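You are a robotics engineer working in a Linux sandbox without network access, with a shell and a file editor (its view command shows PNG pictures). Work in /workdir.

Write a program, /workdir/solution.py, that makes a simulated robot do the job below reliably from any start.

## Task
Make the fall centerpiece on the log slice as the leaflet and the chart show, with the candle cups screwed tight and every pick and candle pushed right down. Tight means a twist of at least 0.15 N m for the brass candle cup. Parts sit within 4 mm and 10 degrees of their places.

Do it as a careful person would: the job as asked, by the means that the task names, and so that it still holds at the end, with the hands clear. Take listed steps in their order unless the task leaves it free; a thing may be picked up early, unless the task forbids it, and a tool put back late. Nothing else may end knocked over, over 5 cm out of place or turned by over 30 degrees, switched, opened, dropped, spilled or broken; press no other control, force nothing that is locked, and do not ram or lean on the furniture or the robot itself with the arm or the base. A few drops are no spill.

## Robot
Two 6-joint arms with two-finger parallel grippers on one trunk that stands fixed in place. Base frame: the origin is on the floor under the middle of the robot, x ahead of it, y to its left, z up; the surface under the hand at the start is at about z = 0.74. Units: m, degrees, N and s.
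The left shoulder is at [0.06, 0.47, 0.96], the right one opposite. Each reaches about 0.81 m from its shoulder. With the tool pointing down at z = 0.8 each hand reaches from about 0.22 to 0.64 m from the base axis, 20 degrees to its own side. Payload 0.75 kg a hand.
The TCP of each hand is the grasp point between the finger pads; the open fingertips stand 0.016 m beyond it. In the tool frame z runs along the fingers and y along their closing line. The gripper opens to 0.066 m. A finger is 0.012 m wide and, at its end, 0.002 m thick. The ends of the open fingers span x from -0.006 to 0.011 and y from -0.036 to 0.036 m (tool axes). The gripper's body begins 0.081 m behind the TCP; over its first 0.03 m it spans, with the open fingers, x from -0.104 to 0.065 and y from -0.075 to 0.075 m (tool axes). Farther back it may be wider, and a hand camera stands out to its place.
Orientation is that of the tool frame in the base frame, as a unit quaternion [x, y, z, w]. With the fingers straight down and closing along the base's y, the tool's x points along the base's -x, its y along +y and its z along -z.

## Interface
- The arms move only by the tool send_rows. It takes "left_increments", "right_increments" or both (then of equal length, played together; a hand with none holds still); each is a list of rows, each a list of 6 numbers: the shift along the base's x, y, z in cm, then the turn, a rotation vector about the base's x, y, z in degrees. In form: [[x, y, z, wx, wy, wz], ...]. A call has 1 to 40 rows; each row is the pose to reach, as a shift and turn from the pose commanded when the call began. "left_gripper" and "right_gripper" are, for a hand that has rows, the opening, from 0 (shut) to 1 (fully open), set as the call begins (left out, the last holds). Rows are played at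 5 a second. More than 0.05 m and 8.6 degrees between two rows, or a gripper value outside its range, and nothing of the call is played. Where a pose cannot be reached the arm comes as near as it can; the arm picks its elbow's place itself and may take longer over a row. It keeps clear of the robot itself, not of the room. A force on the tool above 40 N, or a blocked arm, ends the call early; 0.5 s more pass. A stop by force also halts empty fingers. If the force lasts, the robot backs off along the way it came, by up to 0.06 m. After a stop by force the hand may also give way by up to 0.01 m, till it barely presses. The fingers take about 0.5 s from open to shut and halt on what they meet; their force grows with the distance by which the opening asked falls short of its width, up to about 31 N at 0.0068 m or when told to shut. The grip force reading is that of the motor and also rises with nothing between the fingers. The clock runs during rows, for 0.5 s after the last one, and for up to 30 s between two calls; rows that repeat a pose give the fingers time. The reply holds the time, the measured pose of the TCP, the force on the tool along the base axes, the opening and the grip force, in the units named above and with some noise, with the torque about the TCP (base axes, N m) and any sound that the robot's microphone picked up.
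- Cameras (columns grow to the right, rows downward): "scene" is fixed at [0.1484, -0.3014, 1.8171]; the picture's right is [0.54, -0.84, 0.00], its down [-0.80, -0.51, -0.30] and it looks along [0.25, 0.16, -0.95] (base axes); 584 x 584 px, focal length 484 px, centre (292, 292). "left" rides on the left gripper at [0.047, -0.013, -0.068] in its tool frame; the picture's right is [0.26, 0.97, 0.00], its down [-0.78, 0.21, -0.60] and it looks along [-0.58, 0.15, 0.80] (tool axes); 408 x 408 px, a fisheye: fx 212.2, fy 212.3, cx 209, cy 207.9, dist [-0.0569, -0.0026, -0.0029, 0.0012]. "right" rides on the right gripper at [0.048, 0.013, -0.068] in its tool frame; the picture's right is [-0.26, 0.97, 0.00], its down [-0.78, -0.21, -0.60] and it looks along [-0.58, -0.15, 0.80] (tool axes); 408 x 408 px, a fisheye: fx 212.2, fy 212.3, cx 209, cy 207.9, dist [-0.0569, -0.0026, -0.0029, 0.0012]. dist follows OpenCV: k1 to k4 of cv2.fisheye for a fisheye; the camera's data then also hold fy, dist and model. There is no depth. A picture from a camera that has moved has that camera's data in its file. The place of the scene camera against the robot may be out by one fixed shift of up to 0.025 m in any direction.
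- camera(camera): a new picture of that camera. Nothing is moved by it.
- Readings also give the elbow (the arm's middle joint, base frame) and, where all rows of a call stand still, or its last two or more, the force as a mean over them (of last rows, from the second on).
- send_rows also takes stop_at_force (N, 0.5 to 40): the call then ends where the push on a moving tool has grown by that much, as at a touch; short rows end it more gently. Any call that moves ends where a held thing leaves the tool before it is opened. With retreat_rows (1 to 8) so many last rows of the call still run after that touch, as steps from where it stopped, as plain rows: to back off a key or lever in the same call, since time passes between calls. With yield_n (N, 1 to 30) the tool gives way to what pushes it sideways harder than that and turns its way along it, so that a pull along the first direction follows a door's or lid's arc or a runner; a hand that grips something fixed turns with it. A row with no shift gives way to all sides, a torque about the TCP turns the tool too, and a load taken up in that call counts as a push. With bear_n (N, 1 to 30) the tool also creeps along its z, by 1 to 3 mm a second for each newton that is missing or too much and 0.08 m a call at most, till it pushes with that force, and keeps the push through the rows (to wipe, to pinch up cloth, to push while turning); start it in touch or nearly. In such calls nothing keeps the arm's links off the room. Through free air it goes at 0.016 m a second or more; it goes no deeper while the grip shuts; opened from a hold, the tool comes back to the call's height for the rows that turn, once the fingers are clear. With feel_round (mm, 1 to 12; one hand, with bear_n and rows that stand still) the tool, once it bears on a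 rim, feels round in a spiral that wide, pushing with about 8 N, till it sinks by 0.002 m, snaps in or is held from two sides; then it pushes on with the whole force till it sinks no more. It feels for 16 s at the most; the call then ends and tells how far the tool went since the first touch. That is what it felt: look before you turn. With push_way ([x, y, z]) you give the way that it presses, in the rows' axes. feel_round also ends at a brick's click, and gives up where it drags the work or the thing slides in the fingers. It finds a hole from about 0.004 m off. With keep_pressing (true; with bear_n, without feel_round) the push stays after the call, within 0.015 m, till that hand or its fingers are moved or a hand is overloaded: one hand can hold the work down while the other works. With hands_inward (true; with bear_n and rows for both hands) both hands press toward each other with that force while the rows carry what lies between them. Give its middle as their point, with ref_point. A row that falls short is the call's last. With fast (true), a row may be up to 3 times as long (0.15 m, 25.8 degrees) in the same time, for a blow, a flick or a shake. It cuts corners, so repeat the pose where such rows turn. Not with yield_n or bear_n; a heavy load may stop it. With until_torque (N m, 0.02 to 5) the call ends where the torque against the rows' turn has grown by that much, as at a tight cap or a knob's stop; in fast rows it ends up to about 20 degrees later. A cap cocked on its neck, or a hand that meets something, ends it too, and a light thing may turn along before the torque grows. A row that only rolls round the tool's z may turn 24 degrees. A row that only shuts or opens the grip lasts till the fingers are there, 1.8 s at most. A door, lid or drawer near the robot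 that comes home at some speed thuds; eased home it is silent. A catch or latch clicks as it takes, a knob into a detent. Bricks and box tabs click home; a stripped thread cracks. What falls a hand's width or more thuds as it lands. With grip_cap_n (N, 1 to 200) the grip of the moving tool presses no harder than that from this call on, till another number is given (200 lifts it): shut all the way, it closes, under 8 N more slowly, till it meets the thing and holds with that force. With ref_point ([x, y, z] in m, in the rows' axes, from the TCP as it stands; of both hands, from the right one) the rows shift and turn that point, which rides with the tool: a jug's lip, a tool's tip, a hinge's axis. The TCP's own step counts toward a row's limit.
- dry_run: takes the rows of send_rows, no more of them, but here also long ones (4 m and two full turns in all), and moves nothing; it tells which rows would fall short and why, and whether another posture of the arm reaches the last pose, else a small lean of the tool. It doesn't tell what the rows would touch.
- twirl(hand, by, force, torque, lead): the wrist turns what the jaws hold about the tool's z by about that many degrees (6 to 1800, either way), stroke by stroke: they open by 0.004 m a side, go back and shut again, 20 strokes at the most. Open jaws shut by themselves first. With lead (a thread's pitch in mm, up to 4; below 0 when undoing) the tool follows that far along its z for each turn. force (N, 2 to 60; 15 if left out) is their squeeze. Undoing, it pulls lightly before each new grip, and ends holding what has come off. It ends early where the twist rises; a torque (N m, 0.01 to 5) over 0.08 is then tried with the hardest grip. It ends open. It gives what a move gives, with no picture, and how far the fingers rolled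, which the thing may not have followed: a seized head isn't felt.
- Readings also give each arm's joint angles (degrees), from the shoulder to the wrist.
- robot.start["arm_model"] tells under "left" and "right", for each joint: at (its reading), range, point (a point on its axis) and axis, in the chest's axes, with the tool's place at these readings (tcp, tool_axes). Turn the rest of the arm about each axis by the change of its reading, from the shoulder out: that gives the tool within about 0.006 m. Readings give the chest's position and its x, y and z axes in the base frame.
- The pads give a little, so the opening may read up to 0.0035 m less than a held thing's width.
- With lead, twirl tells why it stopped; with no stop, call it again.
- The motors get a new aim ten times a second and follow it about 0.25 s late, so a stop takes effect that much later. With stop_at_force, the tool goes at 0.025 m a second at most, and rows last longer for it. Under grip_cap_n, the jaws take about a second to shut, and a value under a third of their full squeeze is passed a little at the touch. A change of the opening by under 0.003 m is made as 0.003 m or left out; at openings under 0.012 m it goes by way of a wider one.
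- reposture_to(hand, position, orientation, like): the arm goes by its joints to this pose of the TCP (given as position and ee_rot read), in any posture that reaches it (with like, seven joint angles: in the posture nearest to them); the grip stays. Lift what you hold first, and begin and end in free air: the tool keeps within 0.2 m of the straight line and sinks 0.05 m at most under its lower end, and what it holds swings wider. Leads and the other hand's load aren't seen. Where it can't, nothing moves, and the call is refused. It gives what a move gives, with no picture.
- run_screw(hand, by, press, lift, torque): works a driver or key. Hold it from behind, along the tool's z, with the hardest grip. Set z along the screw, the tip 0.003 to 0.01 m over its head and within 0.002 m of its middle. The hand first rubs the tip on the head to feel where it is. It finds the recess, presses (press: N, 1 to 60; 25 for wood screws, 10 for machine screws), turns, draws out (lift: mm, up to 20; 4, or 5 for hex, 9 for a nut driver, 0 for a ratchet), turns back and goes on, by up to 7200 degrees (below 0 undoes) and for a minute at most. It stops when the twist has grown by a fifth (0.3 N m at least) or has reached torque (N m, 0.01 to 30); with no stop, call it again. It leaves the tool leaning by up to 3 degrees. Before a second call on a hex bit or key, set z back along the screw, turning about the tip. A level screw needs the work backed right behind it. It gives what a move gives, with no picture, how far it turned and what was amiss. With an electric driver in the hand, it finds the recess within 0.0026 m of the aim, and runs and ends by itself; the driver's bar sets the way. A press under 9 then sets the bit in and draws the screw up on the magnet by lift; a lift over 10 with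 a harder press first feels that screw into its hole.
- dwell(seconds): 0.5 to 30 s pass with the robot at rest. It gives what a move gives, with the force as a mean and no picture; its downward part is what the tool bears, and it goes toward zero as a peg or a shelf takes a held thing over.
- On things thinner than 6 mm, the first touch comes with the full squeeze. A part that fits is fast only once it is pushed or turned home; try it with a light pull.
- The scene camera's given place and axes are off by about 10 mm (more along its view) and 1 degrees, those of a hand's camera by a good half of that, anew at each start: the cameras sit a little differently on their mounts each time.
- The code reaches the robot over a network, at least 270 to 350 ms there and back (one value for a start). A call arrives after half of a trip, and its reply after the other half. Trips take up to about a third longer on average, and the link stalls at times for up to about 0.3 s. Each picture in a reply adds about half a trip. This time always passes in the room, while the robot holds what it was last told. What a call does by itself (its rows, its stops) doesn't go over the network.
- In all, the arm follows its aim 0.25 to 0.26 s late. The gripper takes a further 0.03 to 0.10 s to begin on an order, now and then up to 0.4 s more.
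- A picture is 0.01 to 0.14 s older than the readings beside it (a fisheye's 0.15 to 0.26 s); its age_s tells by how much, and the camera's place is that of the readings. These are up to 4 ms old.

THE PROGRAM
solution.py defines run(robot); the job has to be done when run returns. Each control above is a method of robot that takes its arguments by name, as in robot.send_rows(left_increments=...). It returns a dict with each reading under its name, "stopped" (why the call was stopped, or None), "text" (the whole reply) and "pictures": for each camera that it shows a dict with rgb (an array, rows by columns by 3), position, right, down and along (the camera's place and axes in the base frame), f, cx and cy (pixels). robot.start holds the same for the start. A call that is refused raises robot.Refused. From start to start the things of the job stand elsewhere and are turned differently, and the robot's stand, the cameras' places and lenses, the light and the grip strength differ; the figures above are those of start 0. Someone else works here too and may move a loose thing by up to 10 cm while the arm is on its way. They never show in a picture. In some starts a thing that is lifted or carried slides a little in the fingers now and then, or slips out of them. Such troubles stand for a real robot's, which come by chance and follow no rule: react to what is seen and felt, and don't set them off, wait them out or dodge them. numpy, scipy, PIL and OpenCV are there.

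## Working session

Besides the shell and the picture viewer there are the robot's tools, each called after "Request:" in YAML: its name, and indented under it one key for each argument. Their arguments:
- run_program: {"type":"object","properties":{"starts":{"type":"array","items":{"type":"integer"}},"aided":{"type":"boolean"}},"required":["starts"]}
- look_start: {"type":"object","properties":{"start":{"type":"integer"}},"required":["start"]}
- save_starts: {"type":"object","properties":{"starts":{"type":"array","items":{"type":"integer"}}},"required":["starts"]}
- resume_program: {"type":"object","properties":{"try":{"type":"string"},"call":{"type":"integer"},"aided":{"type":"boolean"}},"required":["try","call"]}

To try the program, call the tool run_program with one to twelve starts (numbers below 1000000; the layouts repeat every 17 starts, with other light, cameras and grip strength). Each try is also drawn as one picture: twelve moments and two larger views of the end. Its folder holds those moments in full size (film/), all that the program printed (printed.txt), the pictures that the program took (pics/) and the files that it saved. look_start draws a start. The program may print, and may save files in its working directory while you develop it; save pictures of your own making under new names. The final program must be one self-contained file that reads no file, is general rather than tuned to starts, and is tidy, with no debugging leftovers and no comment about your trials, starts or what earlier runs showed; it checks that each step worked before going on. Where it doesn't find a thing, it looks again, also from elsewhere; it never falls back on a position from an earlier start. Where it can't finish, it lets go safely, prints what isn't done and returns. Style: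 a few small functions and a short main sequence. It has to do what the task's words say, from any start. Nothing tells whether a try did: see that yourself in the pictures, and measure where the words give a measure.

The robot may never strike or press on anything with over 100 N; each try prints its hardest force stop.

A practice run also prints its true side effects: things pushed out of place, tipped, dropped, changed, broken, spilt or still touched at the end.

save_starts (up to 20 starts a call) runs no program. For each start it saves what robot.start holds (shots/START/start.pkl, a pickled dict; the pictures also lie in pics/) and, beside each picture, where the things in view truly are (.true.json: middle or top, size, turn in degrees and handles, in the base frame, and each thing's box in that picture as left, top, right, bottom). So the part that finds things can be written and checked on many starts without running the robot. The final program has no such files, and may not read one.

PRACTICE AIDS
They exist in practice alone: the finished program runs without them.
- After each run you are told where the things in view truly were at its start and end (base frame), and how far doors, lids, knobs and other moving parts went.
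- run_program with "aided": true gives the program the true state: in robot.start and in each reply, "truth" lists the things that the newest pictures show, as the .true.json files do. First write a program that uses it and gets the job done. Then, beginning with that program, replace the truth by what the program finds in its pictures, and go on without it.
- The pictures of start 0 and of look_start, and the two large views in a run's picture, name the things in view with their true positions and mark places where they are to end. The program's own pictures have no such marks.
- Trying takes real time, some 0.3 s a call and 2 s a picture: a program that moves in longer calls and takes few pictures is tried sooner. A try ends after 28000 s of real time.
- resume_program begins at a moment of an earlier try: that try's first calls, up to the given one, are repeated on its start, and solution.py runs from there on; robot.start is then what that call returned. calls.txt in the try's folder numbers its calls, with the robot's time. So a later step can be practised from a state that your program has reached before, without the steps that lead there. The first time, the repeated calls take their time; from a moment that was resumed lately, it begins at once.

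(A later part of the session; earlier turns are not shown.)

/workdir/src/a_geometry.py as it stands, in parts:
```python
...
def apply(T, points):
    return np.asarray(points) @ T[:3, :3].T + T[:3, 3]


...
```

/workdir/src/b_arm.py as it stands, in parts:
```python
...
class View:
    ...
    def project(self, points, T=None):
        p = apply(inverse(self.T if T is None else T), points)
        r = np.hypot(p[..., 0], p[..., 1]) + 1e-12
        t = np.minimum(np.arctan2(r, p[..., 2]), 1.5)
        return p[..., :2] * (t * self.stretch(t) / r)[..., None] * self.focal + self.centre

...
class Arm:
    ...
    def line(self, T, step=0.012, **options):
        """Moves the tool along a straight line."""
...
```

View /tmp/m.png

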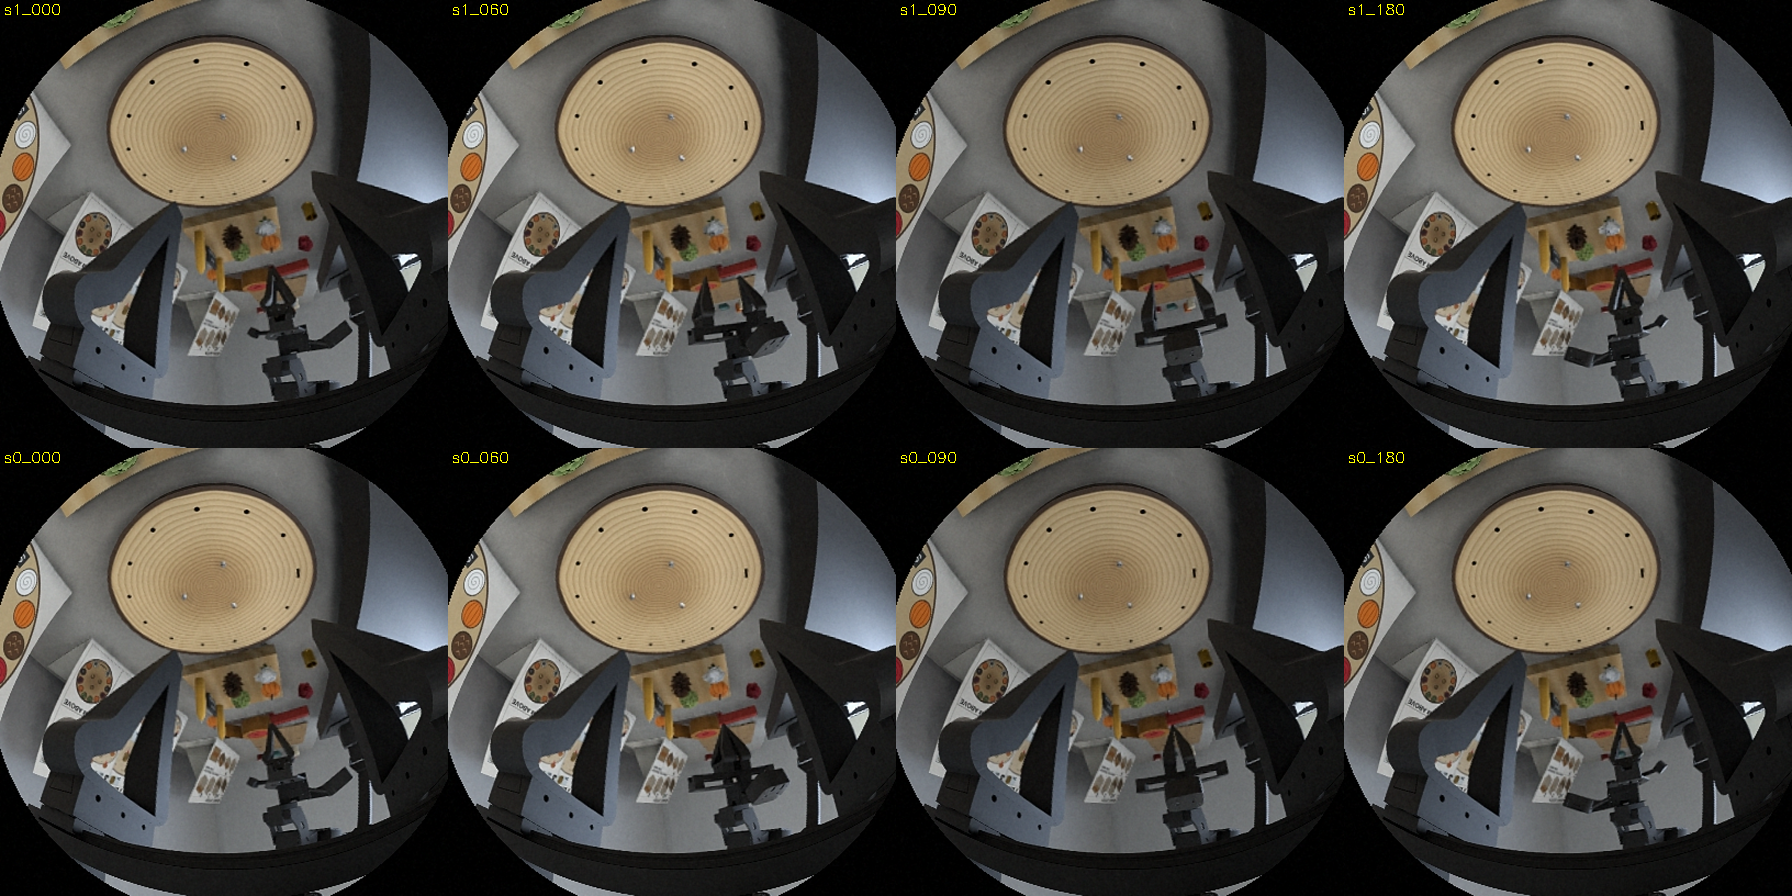

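```bash
cd /workdir; ls; ls runs src dev; cat src/a_geometry.py
```

```text
dev
mont.py
pics
runs
shots
solution.py
src
start0
dev:
__pycache__
base.py
geo.py
kit.py
pnp.py

runs:
002_start14
003_start0
004_start0
004_start4
004_start7
005_start0
005_start7
006_start0
007_start0
008_start0
009_start0
010_start0

src:
a_geometry.py
b_arm.py
c_log.py
"""Makes the fall centerpiece on the log slice."""
import cv2
import numpy as np
from scipy.ndimage import map_coordinates
from scipy.optimize import least_squares, minimize
from scipy.spatial.transform import Rotation

TABLE_Z = 0.74
LOG_Z = 0.78
LOG_RADIUS = 0.15
UP = np.array([0.0, 0.0, 1.0])


class Trouble(Exception):
    """A step did not work."""


# ---------------------------------------------------------------- geometry

def unit(v):
    v = np.asarray(v, float)
    return v / (np.linalg.norm(v, axis=-1, keepdims=True) + 1e-12)


def norm(v):
    return np.linalg.norm(v, axis=-1)


def angle(a, b):
    """Degrees between two directions."""
    return np.degrees(np.arccos(np.clip(np.sum(unit(a) * unit(b), -1), -1, 1)))


def turn(vector):
    return cv2.Rodrigues(np.array(vector, float))[0]


def turn_vector(R):
    return cv2.Rodrigues(np.ascontiguousarray(R))[0].ravel()


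def rot_y(a):
    c, s = np.cos(a), np.sin(a)
    return np.array([[c, 0, s], [0, 1, 0], [-s, 0, c]])


def rot_z(a):
    c, s = np.cos(a), np.sin(a)
    return np.array([[c, -s, 0], [s, c, 0], [0, 0, 1]])


def pose(p, R=np.eye(3)):
    T = np.eye(4)
    T[:3, :3], T[:3, 3] = R, p
    return T


def pose6(v):
    return pose(v[:3], turn(v[3:6]))


def inverse(T):
    return pose(-T[:3, :3].T @ T[:3, 3], T[:3, :3].T)


def apply(T, points):
    return np.asarray(points) @ T[:3, :3].T + T[:3, 3]


def shifted(T, by):
    return pose(T[:3, 3] + by, T[:3, :3])


def align(a, b):
    """The smallest turn that takes direction a to direction b."""
    return turn(unit(np.cross(a, b)) * np.radians(angle(a, b)))


def hand_turn(heading, lean=0.0):
    """Tool axes: fingers down, then leant by `lean` toward `heading`, the camera's way of looking."""
    return rot_z(np.radians(heading)) @ rot_y(np.radians(180 - lean))


def heading_of(v):
    return np.degrees(np.arctan2(v[1], v[0]))


def level(heading):
    return np.array([np.cos(np.radians(heading)), np.sin(np.radians(heading)), 0.0])


def across(axis):
    """Two unit vectors square to the axis."""
    u = unit(np.cross(axis, UP if abs(axis[2]) < 0.9 else [1, 0, 0]))
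    return u, np.cross(axis, u)


def ring(radius, degrees):
    """Points of the log's frame at these angles from the sign's slot."""
    a = np.radians(degrees)
    return -radius * np.c_[np.cos(a), np.sin(a), 0 * a]


HOLE_ANGLES = 32 + 26.9 * np.arange(6)
HOLES = ring(0.12, np.r_[0, HOLE_ANGLES, -HOLE_ANGLES])


# -------------------------------------------------------------- kinematics

SIDE = {"left": 1, "right": -1}
LINKS = np.array([[0, 0, 0], [0.05955, 0, 0.3], [0, 0, 0.2], [0, 0, 0.1], [0, 0, 0.1047], [0, 0, 0.0951]])
JOINT_TURNS = (rot_z, rot_y, rot_y, rot_z, rot_y, rot_z)
JOINT_LOW = np.radians([-170, -100, 30, -120, 14, -168])
JOINT_HIGH = np.radians([170, 67, 160, 120, 120, 168])
JOINT_PLAY = np.radians([0.2, 0.5, 0.25, 0.05, 0.05, 0.1])
MOUNTS = {"left": [0.0486, -0.0135, -0.0676, -0.5433, -0.4165, 1.264],
          "right": [0.0479, 0.0126, -0.0672, -0.4486, -0.5817, 1.7588]}


def shoulder(hand):
    return np.array([0.06, 0.47 * SIDE[hand], 0.96])


def chain(hand, q):
    """The places of the joints, and the tool's pose."""
    R, points = np.eye(3), [shoulder(hand)]
    for joint, link, a in zip(JOINT_TURNS, LINKS, q):
        R = R @ joint(a)
        points.append(points[-1] + R @ link)
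    return np.array(points), pose(points[-1], R)


def forward(hand, q):
    return chain(hand, q)[1]


def backward(hand, T):
    """Joint angles for a tool pose, elbow up; None beyond reach."""
    w = T[:3, 3] - 0.1998 * T[:3, 2] - shoulder(hand)
    upper, fore, bend = np.hypot(0.05955, 0.3), 0.3, np.arctan2(0.05955, 0.3)
    c = (w @ w - upper ** 2 - fore ** 2) / (2 * upper * fore)
    if abs(c) > 1:
        return None
    e = np.arccos(c)
    q1 = np.arctan2(w[1], w[0])
    q2 = np.arctan2(np.hypot(w[0], w[1]), w[2]) - np.arctan2(fore * np.sin(e), upper + fore * c) - bend
    M = (rot_z(q1) @ rot_y(q2 + e + bend)).T @ T[:3, :3]
    return np.array([q1, q2, e + bend, np.arctan2(M[1, 2], M[0, 2]),
                     np.arccos(np.clip(M[2, 2], -1, 1)), np.arctan2(M[2, 1], -M[2, 0])])


def reach(hand, T):
    """Joint angles for a pose that lies well within the joints' ranges, else None."""
    q = backward(hand, T)
    return q if q is not None and (q > JOINT_LOW).all() and (q < JOINT_HIGH).all() else None


def joint_error(q, model):
    """True less read joint angles: fixed offsets, and a part that goes with the weight on each joint."""
    up = (rot_y(q[1] + q[2]) @ rot_z(q[3]) @ rot_y(q[4]))[2]
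    fore = np.sin(q[1] + q[2])
    loads = [0, np.sin(q[1]), fore, fore * np.sin(q[3]) * np.sin(q[4]), up[0], 0]
    return model[:6] + model[12:18] * loads


def jacobian(hand, q, point):
    """How a point that rides on the tool, and the tool's turn, follow the joints (6 by 6)."""
    places, R, columns = chain(hand, q)[0], np.eye(3), []
    for joint, place, a in zip(JOINT_TURNS, places, q):
        axis = R[:, 1 if joint is rot_y else 2]
        columns.append(np.r_[np.cross(axis, point - place), axis])
        R = R @ joint(a)
    return np.array(columns).T
```

```bash
cd /workdir; cat src/b_arm.py src/c_log.py dev/kit.py; cat solution.py
```

```text
# ------------------------------------------------------- arms and cameras

class View:
    """A picture from a hand's camera, and where the camera truly was."""

    def __init__(self, arm, picture):
        self.arm, self.q, self.rgb = arm, arm.q, picture["rgb"]
        self.focal = np.array([picture["f"], picture["fy"]])
        self.centre = np.array([picture["cx"], picture["cy"]])
        self.dist = np.array(picture["dist"])
        u, _, v = np.linalg.svd(np.array([picture["right"], picture["down"], picture["along"]]).T)
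        self.told = inverse(forward(arm.hand, arm.q)) @ pose(picture["position"], u @ v)
        self.tool, self.T = self.poses(arm.model)

    def poses(self, model):
        """Where the tool and the camera were by this model of the arm's errors."""
        mount = pose6(MOUNTS[self.arm.hand])
        tool = forward(self.arm.hand, self.q + joint_error(self.q, model)) @ self.told @ inverse(mount)
        return tool, tool @ pose6(model[6:12]) @ mount

    def stretch(self, t):
        k, t2 = self.dist, t * t
        return 1 + t2 * (k[0] + t2 * (k[1] + t2 * (k[2] + t2 * k[3])))

    def project(self, points, T=None):
        p = apply(inverse(self.T if T is None else T), points)
        r = np.hypot(p[..., 0], p[..., 1]) + 1e-12
        t = np.minimum(np.arctan2(r, p[..., 2]), 1.5)
        return p[..., :2] * (t * self.stretch(t) / r)[..., None] * self.focal + self.centre

    def rays(self, pixels):
        x = (np.asarray(pixels, float) - self.centre) / self.focal
        t = bent = norm(x) + 1e-12
        for _ in range(10):
            t = np.minimum(bent / self.stretch(t), 1.5)
        return np.concatenate([x * (np.sin(t) / bent)[..., None], np.cos(t)[..., None]], -1) @ self.T[:3, :3].T

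    def on_level(self, pixels, z):
        d = self.rays(pixels)
        return self.T[:3, 3] + d * ((z - self.T[2, 3]) / np.minimum(d[..., 2], -1e-3))[..., None]


class Arm:
    """One arm, moved by its true pose: `model` holds the errors of its joints and of its camera's mount."""

    USUAL = np.r_[np.zeros(12), np.radians([0, 0.35, 0.1, 0.6, 0.65, 0])]
    SPREAD = np.r_[np.radians([2, 1.5, 1, 3, 3, 3]), [0.01] * 3, np.radians([0.5] * 3),
                   np.radians([0.001, 0.15, 0.2, 0.15, 0.15, 0.001])]

    def __init__(self, robot, hand):
        self.robot, self.hand = robot, hand
        self.model = self.USUAL.copy()
        self.other = None
        self.read(robot.start)
        self.aim = self.q.copy()

    def read(self, reply):
        self.reply = reply
        self.q = np.radians(np.delete(reply[self.hand + "_joint angles"], 2))
        self.q[[0, 3, 5]] *= -SIDE[self.hand]
        told = pose(reply[self.hand + "_position"], Rotation.from_quat(reply[self.hand + "_ee_rot"]).as_matrix())
        finer = backward(self.hand, told)
        if finer is not None and np.abs(finer - self.q).max() < 0.02:
            self.q = finer
        self.width = reply[self.hand + "_gripper_width"]
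        self.force = np.array(reply[self.hand + "_force"])

    @property
    def joints(self):
        return self.q + joint_error(self.q, self.model)

    @property
    def tool(self):
        return forward(self.hand, self.joints)

    @property
    def camera_mount(self):
        return pose6(self.model[6:12]) @ pose6(MOUNTS[self.hand])

    def do(self, control, **arguments):
        reply = getattr(self.robot, control)(**arguments)
        self.read(reply)
        self.other.read(reply)
        return reply

    def rows(self, rows, opening=None, **options):
        options[self.hand + "_increments"] = [[float(x) for x in row] for row in rows]
        if opening is not None:
            options[self.hand + "_gripper"] = float(np.clip(opening / 0.066, 0, 1))
        return self.do("send_rows", **options)

    def look(self):
        return View(self, self.robot.camera(camera=self.hand)["pictures"][self.hand])

    def follow(self, path, rest=1, **options):
        """Takes the joints through these true angles, each aimed ahead by its friction. False if stopped."""
        path = np.array([q - joint_error(q, self.model) for q in path])
        steps = np.diff(np.vstack([self.q, path]), axis=0)
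        slack, aims = np.clip(self.aim - self.q, -2 * JOINT_PLAY - 0.004, 2 * JOINT_PLAY + 0.004), []
        self.aim = self.q + slack
        for q, step, left in zip(path, steps, path[-1] - path + steps):
            way = np.sign(np.where(np.abs(step) > 0.002, step, left * (np.abs(left) > 0.0008)))
            slack = np.where((way != 0) & (slack * way < JOINT_PLAY), JOINT_PLAY * way, slack)
            aims.append(q + slack)
        aims += aims[-1:] * rest
        for first in range(0, len(aims), 40):
            start, rows = forward(self.hand, self.aim), []
            for q in aims[first:first + 40]:
                T = forward(self.hand, q)
                rows.append(np.r_[100 * (T[:3, 3] - start[:3, 3]), np.degrees(turn_vector(T[:3, :3] @ start[:3, :3].T))])
            reply = self.rows(rows, **options)
            self.aim = aims[first:first + 40][-1]
            if reply["stopped"]:
                self.aim = self.q.copy()
                return False
        return True

    def swing(self, q, **options):
        """Moves by the joints, in free air."""
        start = self.joints
        poses = [forward(self.hand, start + s * (q - start)) for s in np.linspace(0, 1, 11)]
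        need = max(max(norm(b[:3, 3] - a[:3, 3]) / 0.024, norm(turn_vector(b[:3, :3] @ a[:3, :3].T)) / 0.085)
                   for a, b in zip(poses, poses[1:]))
        self.aim = self.q + np.clip(self.aim - self.q, -JOINT_PLAY, JOINT_PLAY)
        return self.follow([start + s * (q - start) for s in eased(int(10 * need) + 2)], **options)

    def line(self, T, step=0.012, **options):
        """Moves the tool along a straight line."""
        start = self.tool
        shift, twist = T[:3, 3] - start[:3, 3], turn_vector(T[:3, :3] @ start[:3, :3].T)
        count = int(max(norm(shift) / step, norm(twist) / 0.08)) + 1
        path = [backward(self.hand, pose(start[:3, 3] + s * shift, turn(s * twist) @ start[:3, :3])) for s in eased(count)]
        if any(q is None for q in path):
            raise Trouble("the way is out of reach")
        return self.follow(path, **options)

    def settle(self, T, point=(0, 0, 0), within=0.001, tries=6):
        """Corrects till this point of the tool is where pose T has it."""
        for _ in range(tries):
            if norm(apply(self.tool, point) - apply(T, point)) < within and angle(self.tool[:3, 2], T[:3, 2]) < 1:
                return True
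            self.line(T, rest=0)
        return False

    def grip(self, opening, force=200):
        """Opens or shuts the fingers; gives the opening that they come to."""
        self.rows([np.zeros(6)] * 3, opening=opening, grip_cap_n=force)
        return self.width


def eased(count):
    s = np.arange(1, count + 1) / count
    return 0.5 * s + 0.25 * (1 - np.cos(np.pi * s))
# ---------------------------------------------- the log, and calibration on it

def dark_spots(rgb):
    """Middles of the small dark spots that have bare wood all round them."""
    rgb = rgb.astype(np.float32)
    grey = rgb @ np.float32([0.5, 0.4, 0.1])
    ground = cv2.morphologyEx(cv2.GaussianBlur(grey, (0, 0), 0.7), cv2.MORPH_CLOSE, disc(11))
    count, labels, stats, _ = cv2.connectedComponentsWithStats(((grey < 0.7 * ground) & (ground > 45)).astype(np.uint8))
    spots = []
    for i in range(1, count):
        x, y, w, h, area = stats[i]
        if area < 3 or max(w, h) > 44 or min(x, y) < 4 or max(x + w, y + h) > len(grey) - 4:
            continue
        box = np.s_[y - 4:y + h + 4, x - 4:x + w + 4]
        spot = (labels[box] == i).astype(np.uint8)
        near, wider, widest = (cv2.dilate(spot, np.ones((n, n), np.uint8)) > 0 for n in (3, 5, 7))
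        rim, rim_grey = rgb[box][widest & ~wider], grey[box][widest & ~wider]
        wood = (rim[:, 0] > 1.15 * rim[:, 2]) & (rim[:, 1] > 0.66 * rim[:, 0]) & (rim_grey > 0.7 * np.median(rim_grey))
        weight = np.clip(0.85 - grey[box] / (np.median(rim_grey) + 1), 0, 0.6) * near
        if wood.mean() > 0.95 and weight.max() > 0.2:
            rows, columns = np.mgrid[box]
            spots.append([np.average(columns, weights=weight), np.average(rows, weights=weight)])
    return np.array(spots).reshape(-1, 2)


def disc(radius):
    return cv2.getStructuringElement(cv2.MORPH_ELLIPSE, (2 * radius + 1, 2 * radius + 1))


def match_holes(view, spots, log, gates=(12, 6, 2), stiffness=(10, 3)):
    """Pairs spots with the log's holes, from a rough pose: the pose, the holes' numbers, their pixels."""
    x, weights = np.zeros(6), np.repeat(stiffness, 3)
    for gate in gates:
        gaps = norm(view.project(apply(log @ pose6(x), HOLES))[:, None] - spots[None])
        holes = np.flatnonzero(gaps.min(1, initial=1e3) < gate)
        if len(holes) < 3:
            return log, holes[:0], spots[:0]
        seen = spots[gaps[holes].argmin(1)]
        x = least_squares(lambda x: np.r_[(view.project(apply(log @ pose6(x), HOLES[holes])) - seen).ravel(),
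                                          x * weights], x, loss="soft_l1", f_scale=0.5).x
    good = norm(view.project(apply(log @ pose6(x), HOLES[holes])) - seen) < 0.8
    return log @ pose6(x), holes[good], seen[good]


def search_log(view, roughly=None):
    """Finds the ring of holes anywhere in a picture; `roughly`, a pose of the log, narrows its turn."""
    spots = dark_spots(view.rgb)
    flat = view.on_level(spots, LOG_Z)
    guesses = []
    for a in flat:
        for b in flat:
            half = norm(b - a) / 2
            if 0.04 < half < 0.118:
                centre = (a + b) / 2 + np.cross(UP, unit(b - a)) * np.sqrt(0.12 ** 2 - half ** 2)
                guesses.append((np.maximum(0, 1 - np.abs(norm(flat - centre) - 0.12) / 0.015).sum(), centre, a))
    best = (None, [], [])
    for _, centre, spot in sorted(guesses, key=lambda g: -g[0])[:3]:
        for hole in HOLES:
            R = rot_z(np.radians(heading_of(spot - centre) - heading_of(hole)))
            if roughly is None or angle(R[:, 0], roughly[:3, 0]) < 14:
                best = max(best, match_holes(view, spots, pose(centre, R), (16, 8, 3, 2)), key=lambda m: len(m[1]))
    return best


def camera_pose(arm, target, heading, lean, roll, distance, sight=(-0.33, 0, 0.94)):
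    """The tool's pose from which its camera sees the target along `sight`, a direction in the tool's axes."""
    R = turn(level(heading) * np.radians(roll)) @ hand_turn(heading, lean)
    return pose(target - R @ (unit(sight) * distance + arm.camera_mount[:3, 3]), R)


def within_reach(arm, T, lowest):
    """Joint angles for this pose, lifted and drawn toward the shoulder as far as need be."""
    T = shifted(T, UP * max(0, lowest - T[2, 3]))
    for _ in range(40):
        q = reach(arm.hand, T)
        if q is not None:
            return q
        T = shifted(T, 0.01 * unit(shoulder(arm.hand) - T[:3, 3]) * [1, 1, 0])
    return None


def park(arm):
    """Draws the arm back to its own side."""
    arm.line(shifted(arm.tool, UP * max(0, 0.97 - arm.tool[2, 3])), step=0.02)
    arm.swing(backward(arm.hand, pose([0.30, 0.47 * SIDE[arm.hand], 1.05], hand_turn(0))))


def find_log(arm):
    for x, y, heading in ((0.38, 0.14, 0), (0.34, 0.05, -40), (0.44, 0.25, -70), (0.30, 0.22, -90), (0.32, 0.1, 30)):
        side = SIDE[arm.hand]
        arm.swing(within_reach(arm, pose([x, y * side, 1.0], hand_turn(heading * side, -5)), 1.0), rest=3)
        log, holes, _ = search_log(arm.look())
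        if len(holes) >= 9 and 0 in holes:
            return pose(np.r_[log[:2, 3], LOG_Z], rot_z(np.radians(heading_of(log[:3, 0]))))
    raise Trouble("the log slice is not to be seen")


CALIBRATION_POSES = (
    (0, 0, 0, 0.26), (0, 30, 0, 0.30), (40, 25, 15, 0.24), (80, 0, 25, 0.22), (115, -20, 0, 0.25),
    (70, -25, -15, 0.30), (30, -20, 0, 0.22), (0, 5, -30, 0.24), (0, 35, 0, 0.22), (0, 5, 30, 0.24),
    (-30, -20, 0, 0.32), (-70, -25, 15, 0.22), (-115, -20, 0, 0.28), (-80, 0, -25, 0.24), (-40, 25, -15, 0.22),
    (0, 15, 0, 0.36))


def sight_log(arm, log):
    """Looks at the log in many postures; gives (view, holes, pixels) for each."""
    sightings = []
    outward = heading_of(log[:3, 3] - shoulder(arm.hand))
    for heading, lean, roll, distance in CALIBRATION_POSES:
        q = within_reach(arm, camera_pose(arm, log[:3, 3], outward + heading, lean, roll, distance), 0.93)
        if q is not None:
            arm.swing(q, rest=3)
            view = arm.look()
            _, holes, pixels = search_log(view, log)
            if len(holes) >= 6:
                sightings.append((view, holes, pixels))
    if len(sightings) < 8:
        raise Trouble("the %s camera saw too little of the log" % arm.hand)
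    return sightings


def fit_arms(arms, sightings, log):
    """Fits both arms' errors and the log's place to the sightings; gives the log's pose and each one's misfit."""
    def unpack(x):
        models = {arm: Arm.USUAL + Arm.SPREAD * m for arm, m in zip(arms, x[3:].reshape(2, -1))}
        return models, log @ pose([0.05 * x[0], 0.05 * x[1], 0], rot_z(0.2 * x[2]))

    def misfits(x):
        models, place = unpack(x)
        return [(view.project(apply(place, HOLES[holes]), view.poses(models[view.arm])[1]) - pixels).ravel()
                for view, holes, pixels in sightings]

    x = np.r_[0, 0, 0, np.concatenate([(arm.model - Arm.USUAL) / Arm.SPREAD for arm in arms])]
    for loss in ("soft_l1", "cauchy"):
        x = least_squares(lambda x: np.concatenate(misfits(x) + [0.7 * x]), x, loss=loss, max_nfev=40).x
    models, place = unpack(x)
    for arm in arms:
        arm.model = models[arm]
    return place, np.array([np.std(m) for m in misfits(x)])


def calibrate(arms):
    """Learns each arm's errors from its pictures of the log's holes; gives the log's pose."""
    sightings = []
    for arm in arms:
        park(arm.other)
        log = find_log(arm)
        sightings += sight_log(arm, log)
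    log, misfits = fit_arms(arms, sightings, log)
    note("calibration", misfits.round(2), log[:3, 3], heading_of(log[:3, 0]), [arm.model for arm in arms])
    if np.median(misfits) > 0.8:
        raise Trouble("the arms could not be calibrated")
    return log
"""development glue: loads the source parts, records every call"""
import glob,pickle,time,numpy as np
np.set_printoptions(precision=4,suppress=True,linewidth=170)
NOTE=[None]
def note(*a):
    if NOTE[0] is None: print(*a)
    else: print(*a,file=NOTE[0],flush=True)
for _f in sorted(glob.glob('/workdir/src/*.py')): exec(compile(open(_f).read(),_f,'exec'))
class Tap:
    def __init__(s,robot):
        s._r=robot; s.start=robot.start; s.Refused=robot.Refused; s.n=0; s.log=[]; s.truth=robot.start.get('truth'); NOTE[0]=open('notes.txt','w')
    def __getattr__(s,name):
        def f(**k):
            r=getattr(s._r,name)(**k); s.n+=name!='dry_run' or 1
            if r.get('stopped'): note('   [%d stopped: %s]'%(s.n,r['stopped']))
            s.log.append((name,k,{a:b for a,b in r.items()})); 
            if r.get('truth'): s.truth=r['truth']
            return r
        return f
    def save(s): pickle.dump((s.start,s.log),open('log.pkl','wb'))
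def make_arms(robot):
    L,R=Arm(robot,'left'),Arm(robot,'right'); L.other,R.other=R,L; return L,R
def extra(r):
    return ' | '.join(l for l in r['text'].split('\n') if not l.startswith(('left_','right_','chest','time_s','left joints','right joints')))
def resume(robot,path):
    robot=Tap(robot); L,R=make_arms(robot); s=pickle.load(open(path,'rb')); L.model,R.model=s[:2]
    return robot,L,R,s[2]
def snap(arm,name):
    v=arm.look(); cv2.imwrite(name+'.png',v.rgb[...,::-1]); return v
def st(arm,tag='',pt=(0,0,0)):
    note(tag,'p',(apply(arm.tool,pt)*1e3).round(1),'tilt %.1f'%angle(arm.tool[:3,2],-UP),'F',arm.force,'Tq',arm.reply[arm.hand+'_ft_torque'],'w',arm.width,arm.reply[arm.hand+'_grip_force'],extra(arm.reply))
import sys; sys.path.insert(0,'/workdir/dev')
from kit import *
def run(robot):
    robot,L,R,log=resume(robot,'/workdir/runs/006_start0/state.pkl'); out=[]; views=[]; rng=np.random.default_rng(0)
    try:
        R.grip(0)
        for p,hd,ln in (([0.32,-0.19],20,0),([0.44,-0.06],50,20)):
            T=pose([*p,0.803],hand_turn(hd,ln)); R.swing(reach('right',shifted(T,UP*0.1))); R.line(T); R.settle(T); R.do('dwell',seconds=10); R.aim=R.q.copy()
            def cmd(q):
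                A,B=forward('right',R.aim),forward('right',q); row=np.r_[100*(B[:3,3]-A[:3,3]),np.degrees(turn_vector(B[:3,:3]@A[:3,:3].T))]
                R.rows([row/2,row,row,row]); R.aim=q; out.append((ln,R.q.copy(),q,np.r_[R.force,R.reply['right_ft_torque']],R.tool))
            base=forward('right',R.aim)
            for d in range(2,26,2): cmd(backward('right',shifted(base,-UP*d/1000))); st(R,'d%d'%d,(0,0,0.016))
            q0=R.aim.copy()
            for i in range(25): cmd(q0+np.radians(rng.normal(0,1,6)*[0.4,0.3,0.4,1.2,1.2,2]))
            R.aim=R.q.copy(); R.line(shifted(T,UP*0.12))
        R.grip(0.066)
        # look at the left gripper from the right camera
        R.swing(reach('right',pose([0.33,-0.22,0.97],hand_turn(90,20))))
        for w in (0.066,0.0):
          L.grip(w)
          for hd in (-180,-150,-120,-90,-60,-30,0,30,60,90):
            L.swing(reach('left',pose([0.33,0.09,0.92],hand_turn(hd,0))),rest=3); v=snap(R,'s%d_%03d'%(w>0,hd+180)); views.append((w,L.tool,v.T,v.rgb,extra(L.reply)))
        pickle.dump((out,views),open('out.pkl','wb'))
    finally: robot.save()
```

```bash
cd /workdir; ls runs/010_start0 shots/0 shots/0/pics start0/pics; cat shots/0/pics/000_scene.true.json | head -c 5000
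```

```text
runs/010_start0:
calls.txt
film
film.png
log.pkl
notes.txt
out.pkl
pics
printed.txt
s0_000.png
s0_030.png
s0_060.png
s0_090.png
s0_120.png
s0_150.png
s0_180.png
s0_210.png
s0_240.png
s0_270.png
s1_000.png
s1_030.png
s1_060.png
s1_090.png
s1_120.png
s1_150.png
s1_180.png
s1_210.png
s1_240.png
s1_270.png
solution.py

shots/0:
pics
start.pkl

shots/0/pics:
000_left.json
000_left.png
000_left.true.json
000_right.json
000_right.png
000_right.true.json
000_scene.json
000_scene.png
000_scene.true.json

start0/pics:
000_left.json
000_left.png
000_right.json
000_right.png
000_scene.json
000_scene.png
{"time_s": 0.0, "things": [{"name": "drilled log slice", "centre": [0.369, -0.123, 0.76], "size": [0.299, 0.299, 0.04], "yaw": -94.0, "tilt": 0, "foot_top_z": [0.74, 0.78], "box": [208, 256, 345, 386]}, {"name": "green hydrangea pick", "centre": [0.4, -0.348, 0.783], "size": [0.045, 0.045, 0.069], "yaw": -90.0, "tilt": 0, "foot_top_z": [0.748, 0.817], "box": [363, 347, 385, 369]}, {"name": "orange pumpkin pick", "centre": [0.4, -0.42, 0.782], "size": [0.043, 0.044, 0.067], "yaw": -43.0, "tilt": 0, "foot_top_z": [0.748, 0.815], "box": [393, 367, 415, 388]}, {"name": "red rose pick", "centre": [0.398, -0.492, 0.777], "size": [0.05, 0.049, 0.058], "yaw": 4.0, "tilt": 3, "foot_top_z": [0.746, 0.808], "box": [423, 385, 447, 410]}, {"name": "pine cone pick", "centre": [0.327, -0.347, 0.787], "size": [0.044, 0.044, 0.078], "yaw": 51.0, "tilt": 3, "foot_top_z": [0.747, 0.827], "box": [345, 376, 366, 398]}, {"name": "orange pumpkin pick", "centre": [0.287, -0.5, 0.774], "size": [0.043, 0.044, 0.067], "yaw": 1.0, "tilt": 0, "foot_top_z": [0.74, 0.807], "box": [399, 436, 421, 459]}, {"name": "white rose pick", "centre": [0.329, -0.421, 0.777], "size": [0.05, 0.049, 0.058], "yaw": 145.0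, "tilt": 2, "foot_top_z": [0.747, 0.807], "box": [377, 396, 400, 421]}, {"name": "white rose pick", "centre": [0.33, 0.098, 0.777], "size": [0.05, 0.049, 0.058], "yaw": -168.0, "tilt": 3, "foot_top_z": [0.746, 0.808], "box": [172, 263, 194, 284]}, {"name": "orange pumpkin pick", "centre": [0.508, 0.307, 0.774], "size": [0.043, 0.044, 0.067], "yaw": 43.0, "tilt": 0, "foot_top_z": [0.74, 0.807], "box": [150, 163, 169, 181]}, {"name": "pine cone pick", "centre": [0.4, 0.097, 0.787], "size": [0.044, 0.044, 0.078], "yaw": -74.0, "tilt": 1, "foot_top_z": [0.747, 0.826], "box": [192, 238, 212, 259]}, {"name": "red rose pick", "centre": [0.241, 0.294, 0.753], "size": [0.05, 0.049, 0.058], "yaw": 104.0, "tilt": 64, "foot_top_z": [0.713, 0.793], "box": [86, 260, 108, 279]}, {"name": "orange pumpkin pick", "centre": [0.328, 0.17, 0.782], "size": [0.043, 0.044, 0.067], "yaw": 20.0, "tilt": 0, "foot_top_z": [0.748, 0.815], "box": [147, 249, 167, 268]}, {"name": "green hydrangea pick", "centre": [0.4, 0.17, 0.783], "size": [0.045, 0.045, 0.069], "yaw": 67.0, "tilt": 0, "foot_top_z": [0.748, 0.817], "box": [166, 223, 186, 243]}, {"name": "little chalk sign", "centre": [0.471, 0.17, 0.782], "size": [0.058, 0.006, 0.067], "yaw": -90.0, "tilt": 2, "foot_top_z": [0.748, 0.815], "box": [183, 199, 207, 220]}, {"name": "yellow taper candle", "centre": [0.472, -0.42, 0.807], "size": [0.021, 0.021, 0.119], "yaw": -90.0, "tilt": 0, "foot_top_z": [0.748, 0.867], "box": [413, 338, 432, 355]}, {"name": "yellow taper candle", "centre": [0.472, 0.098, 0.807], "size": [0.021, 0.021, 0.119], "yaw": -90.0, "tilt": 0, "foot_top_z": [0.748, 0.867], "box": [213, 210, 227, 234]}]}
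```

View /workdir/start0/pics/000_scene.png

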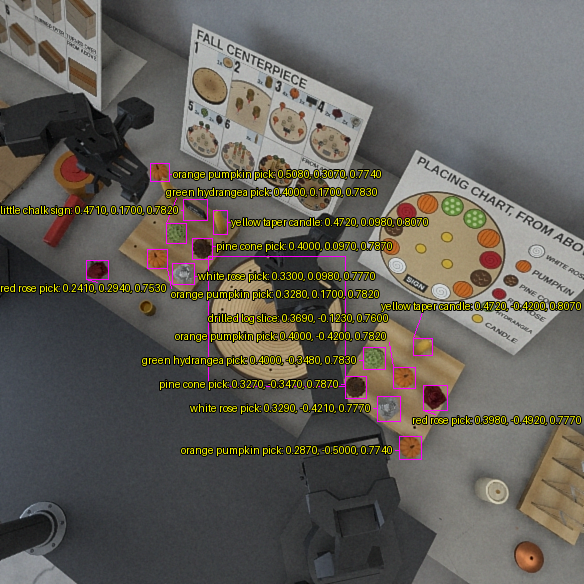

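```bash
cd /workdir; cat mont.py; python3 mont.py 3 1.3 runs/010_start0/s1_000.png runs/010_start0/s1_090.png runs/010_start0/s1_180.png runs/010_start0/s0_000.png runs/010_start0/s0_090.png runs/010_start0/s0_180.png
```

```text
import sys,cv2,numpy as np
def mont(files,out,cols=3,scale=1.5):
    ims=[cv2.imread(f) if isinstance(f,str) else f for f in files]
    h=int(ims[0].shape[0]*scale); w=int(ims[0].shape[1]*scale)
    rows=(len(ims)+cols-1)//cols
    W=np.zeros((rows*h,cols*w,3),np.uint8)
    for i,im in enumerate(ims):
        t=cv2.resize(im,(w,h),interpolation=cv2.INTER_CUBIC if scale>=1 else cv2.INTER_AREA)
        if isinstance(files[i],str): cv2.putText(t,files[i].split('/')[-1][:-4],(3,14),0,0.5,(0,255,255),1)
        W[i//cols*h:(i//cols+1)*h,i%cols*w:(i%cols+1)*w]=t
    cv2.imwrite(out,W)
if __name__=='__main__':
    mont(sys.argv[3:],'/tmp/m.png',int(sys.argv[1]),float(sys.argv[2]))
```

View /tmp/m.png

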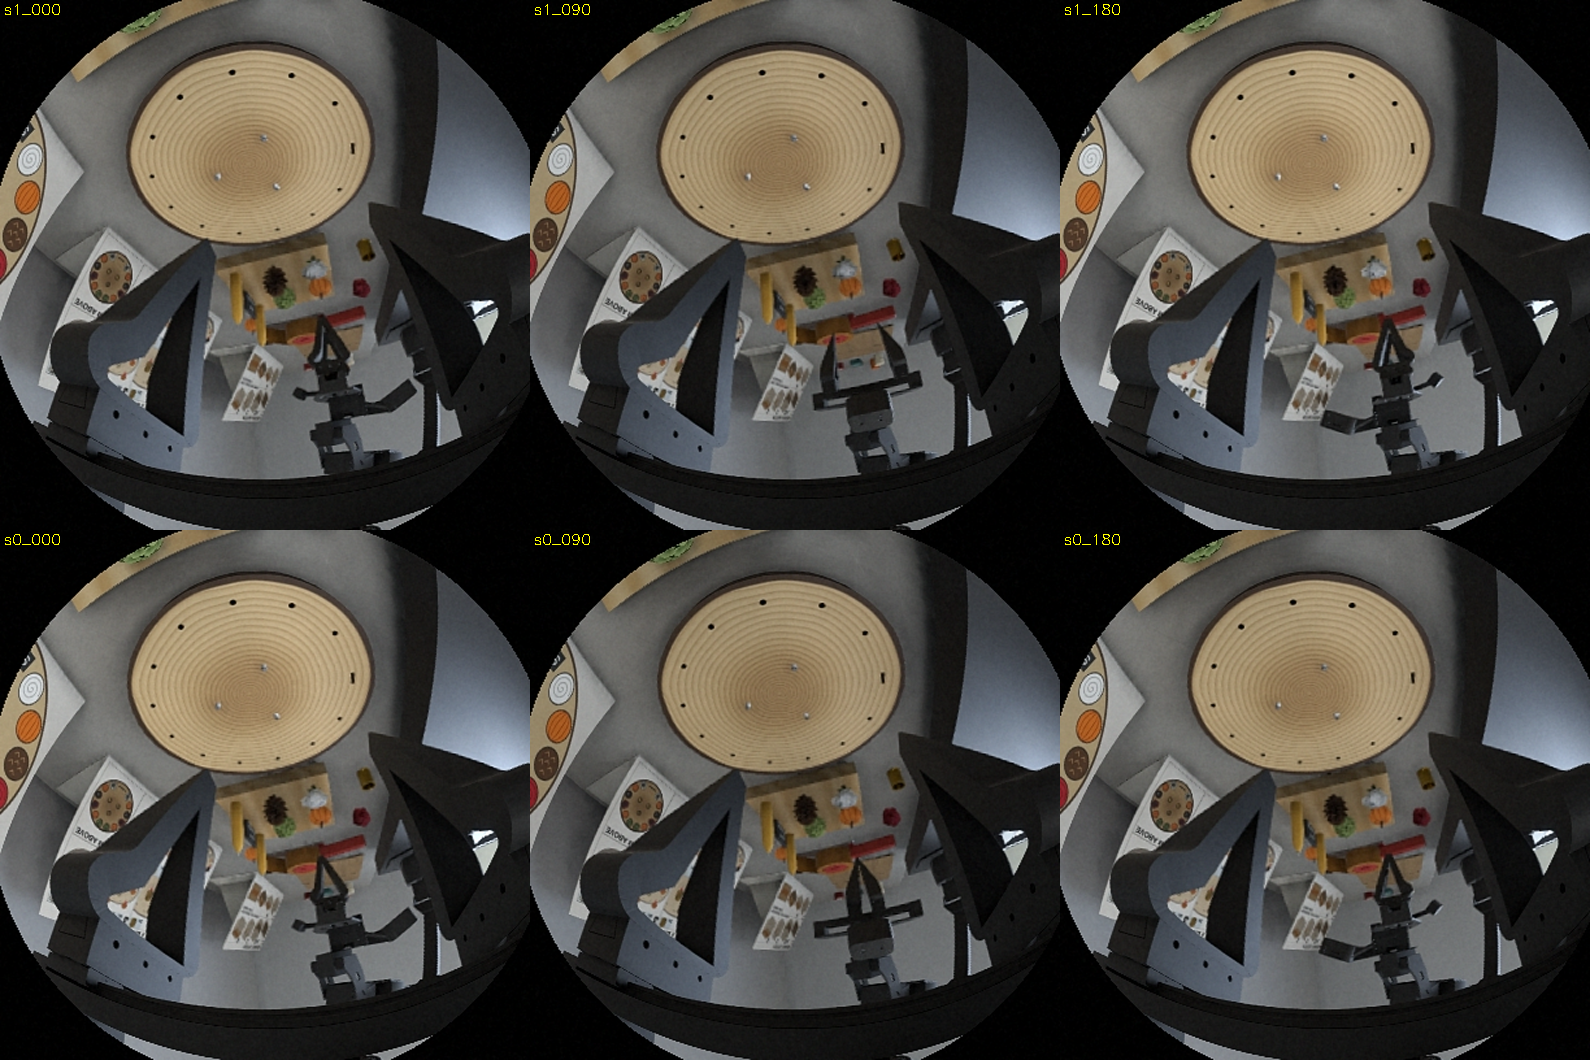

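```bash
cd /workdir; cat > /tmp/g.py <<'E'
import sys; sys.path.insert(0,'/workdir/dev')
from kit import *
out,views=pickle.load(open('runs/010_start0/out.pkl','rb'))
start,log=pickle.load(open('runs/010_start0/log.pkl','rb'))
pic=[r['pictures']['right'] for n,k,r in log if n=='camera'][0]
class V(View):
    def __init__(s,T):
        s.T=T; s.focal=np.array([pic['f'],pic['fy']]); s.centre=np.array([pic['cx'],pic['cy']]); s.dist=np.array(pic['dist'])
ims=[]
for i,ax in ((0,0),(3,1),(6,0),(13,1)):
    w,tool,T,rgb,_=views[i]; v=V(T)
    a=np.arange(-0.12,0.12,0.0004); z=np.arange(-0.2,0.04,0.0004)
    P=np.zeros((len(z),len(a),3)); P[...,ax]=a[None]; P[...,2]=z[:,None]
    px=v.project(apply(tool,P)).astype(np.float32)
    im=cv2.remap(rgb,px[...,0],px[...,1],cv2.INTER_CUBIC)[...,::-1].copy()
    im=(255*(im/255.)**0.6).astype(np.uint8)
    for k in range(-12,13,2):
        x=int((k/100+0.12)/0.0004); cv2.line(im,(x,0),(x,600),(0,255,0) if k==0 else (255,255,0),1); cv2.putText(im,str(k),(x+1,595),0,0.4,(0,0,255))
    for k in range(-20,5,2):
        y=int((k/100+0.2)/0.0004); cv2.line(im,(0,y),(600,y),(0,255,0) if k==0 else (255,255,0),1); cv2.putText(im,str(k),(1,y-2),0,0.4,(0,0,255))
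    ims.append(im)
cv2.imwrite('/tmp/m.png',np.vstack([np.hstack(ims[:2]),np.hstack(ims[2:])]))
E
python3 /tmp/g.py
```

```text
(no output)
```

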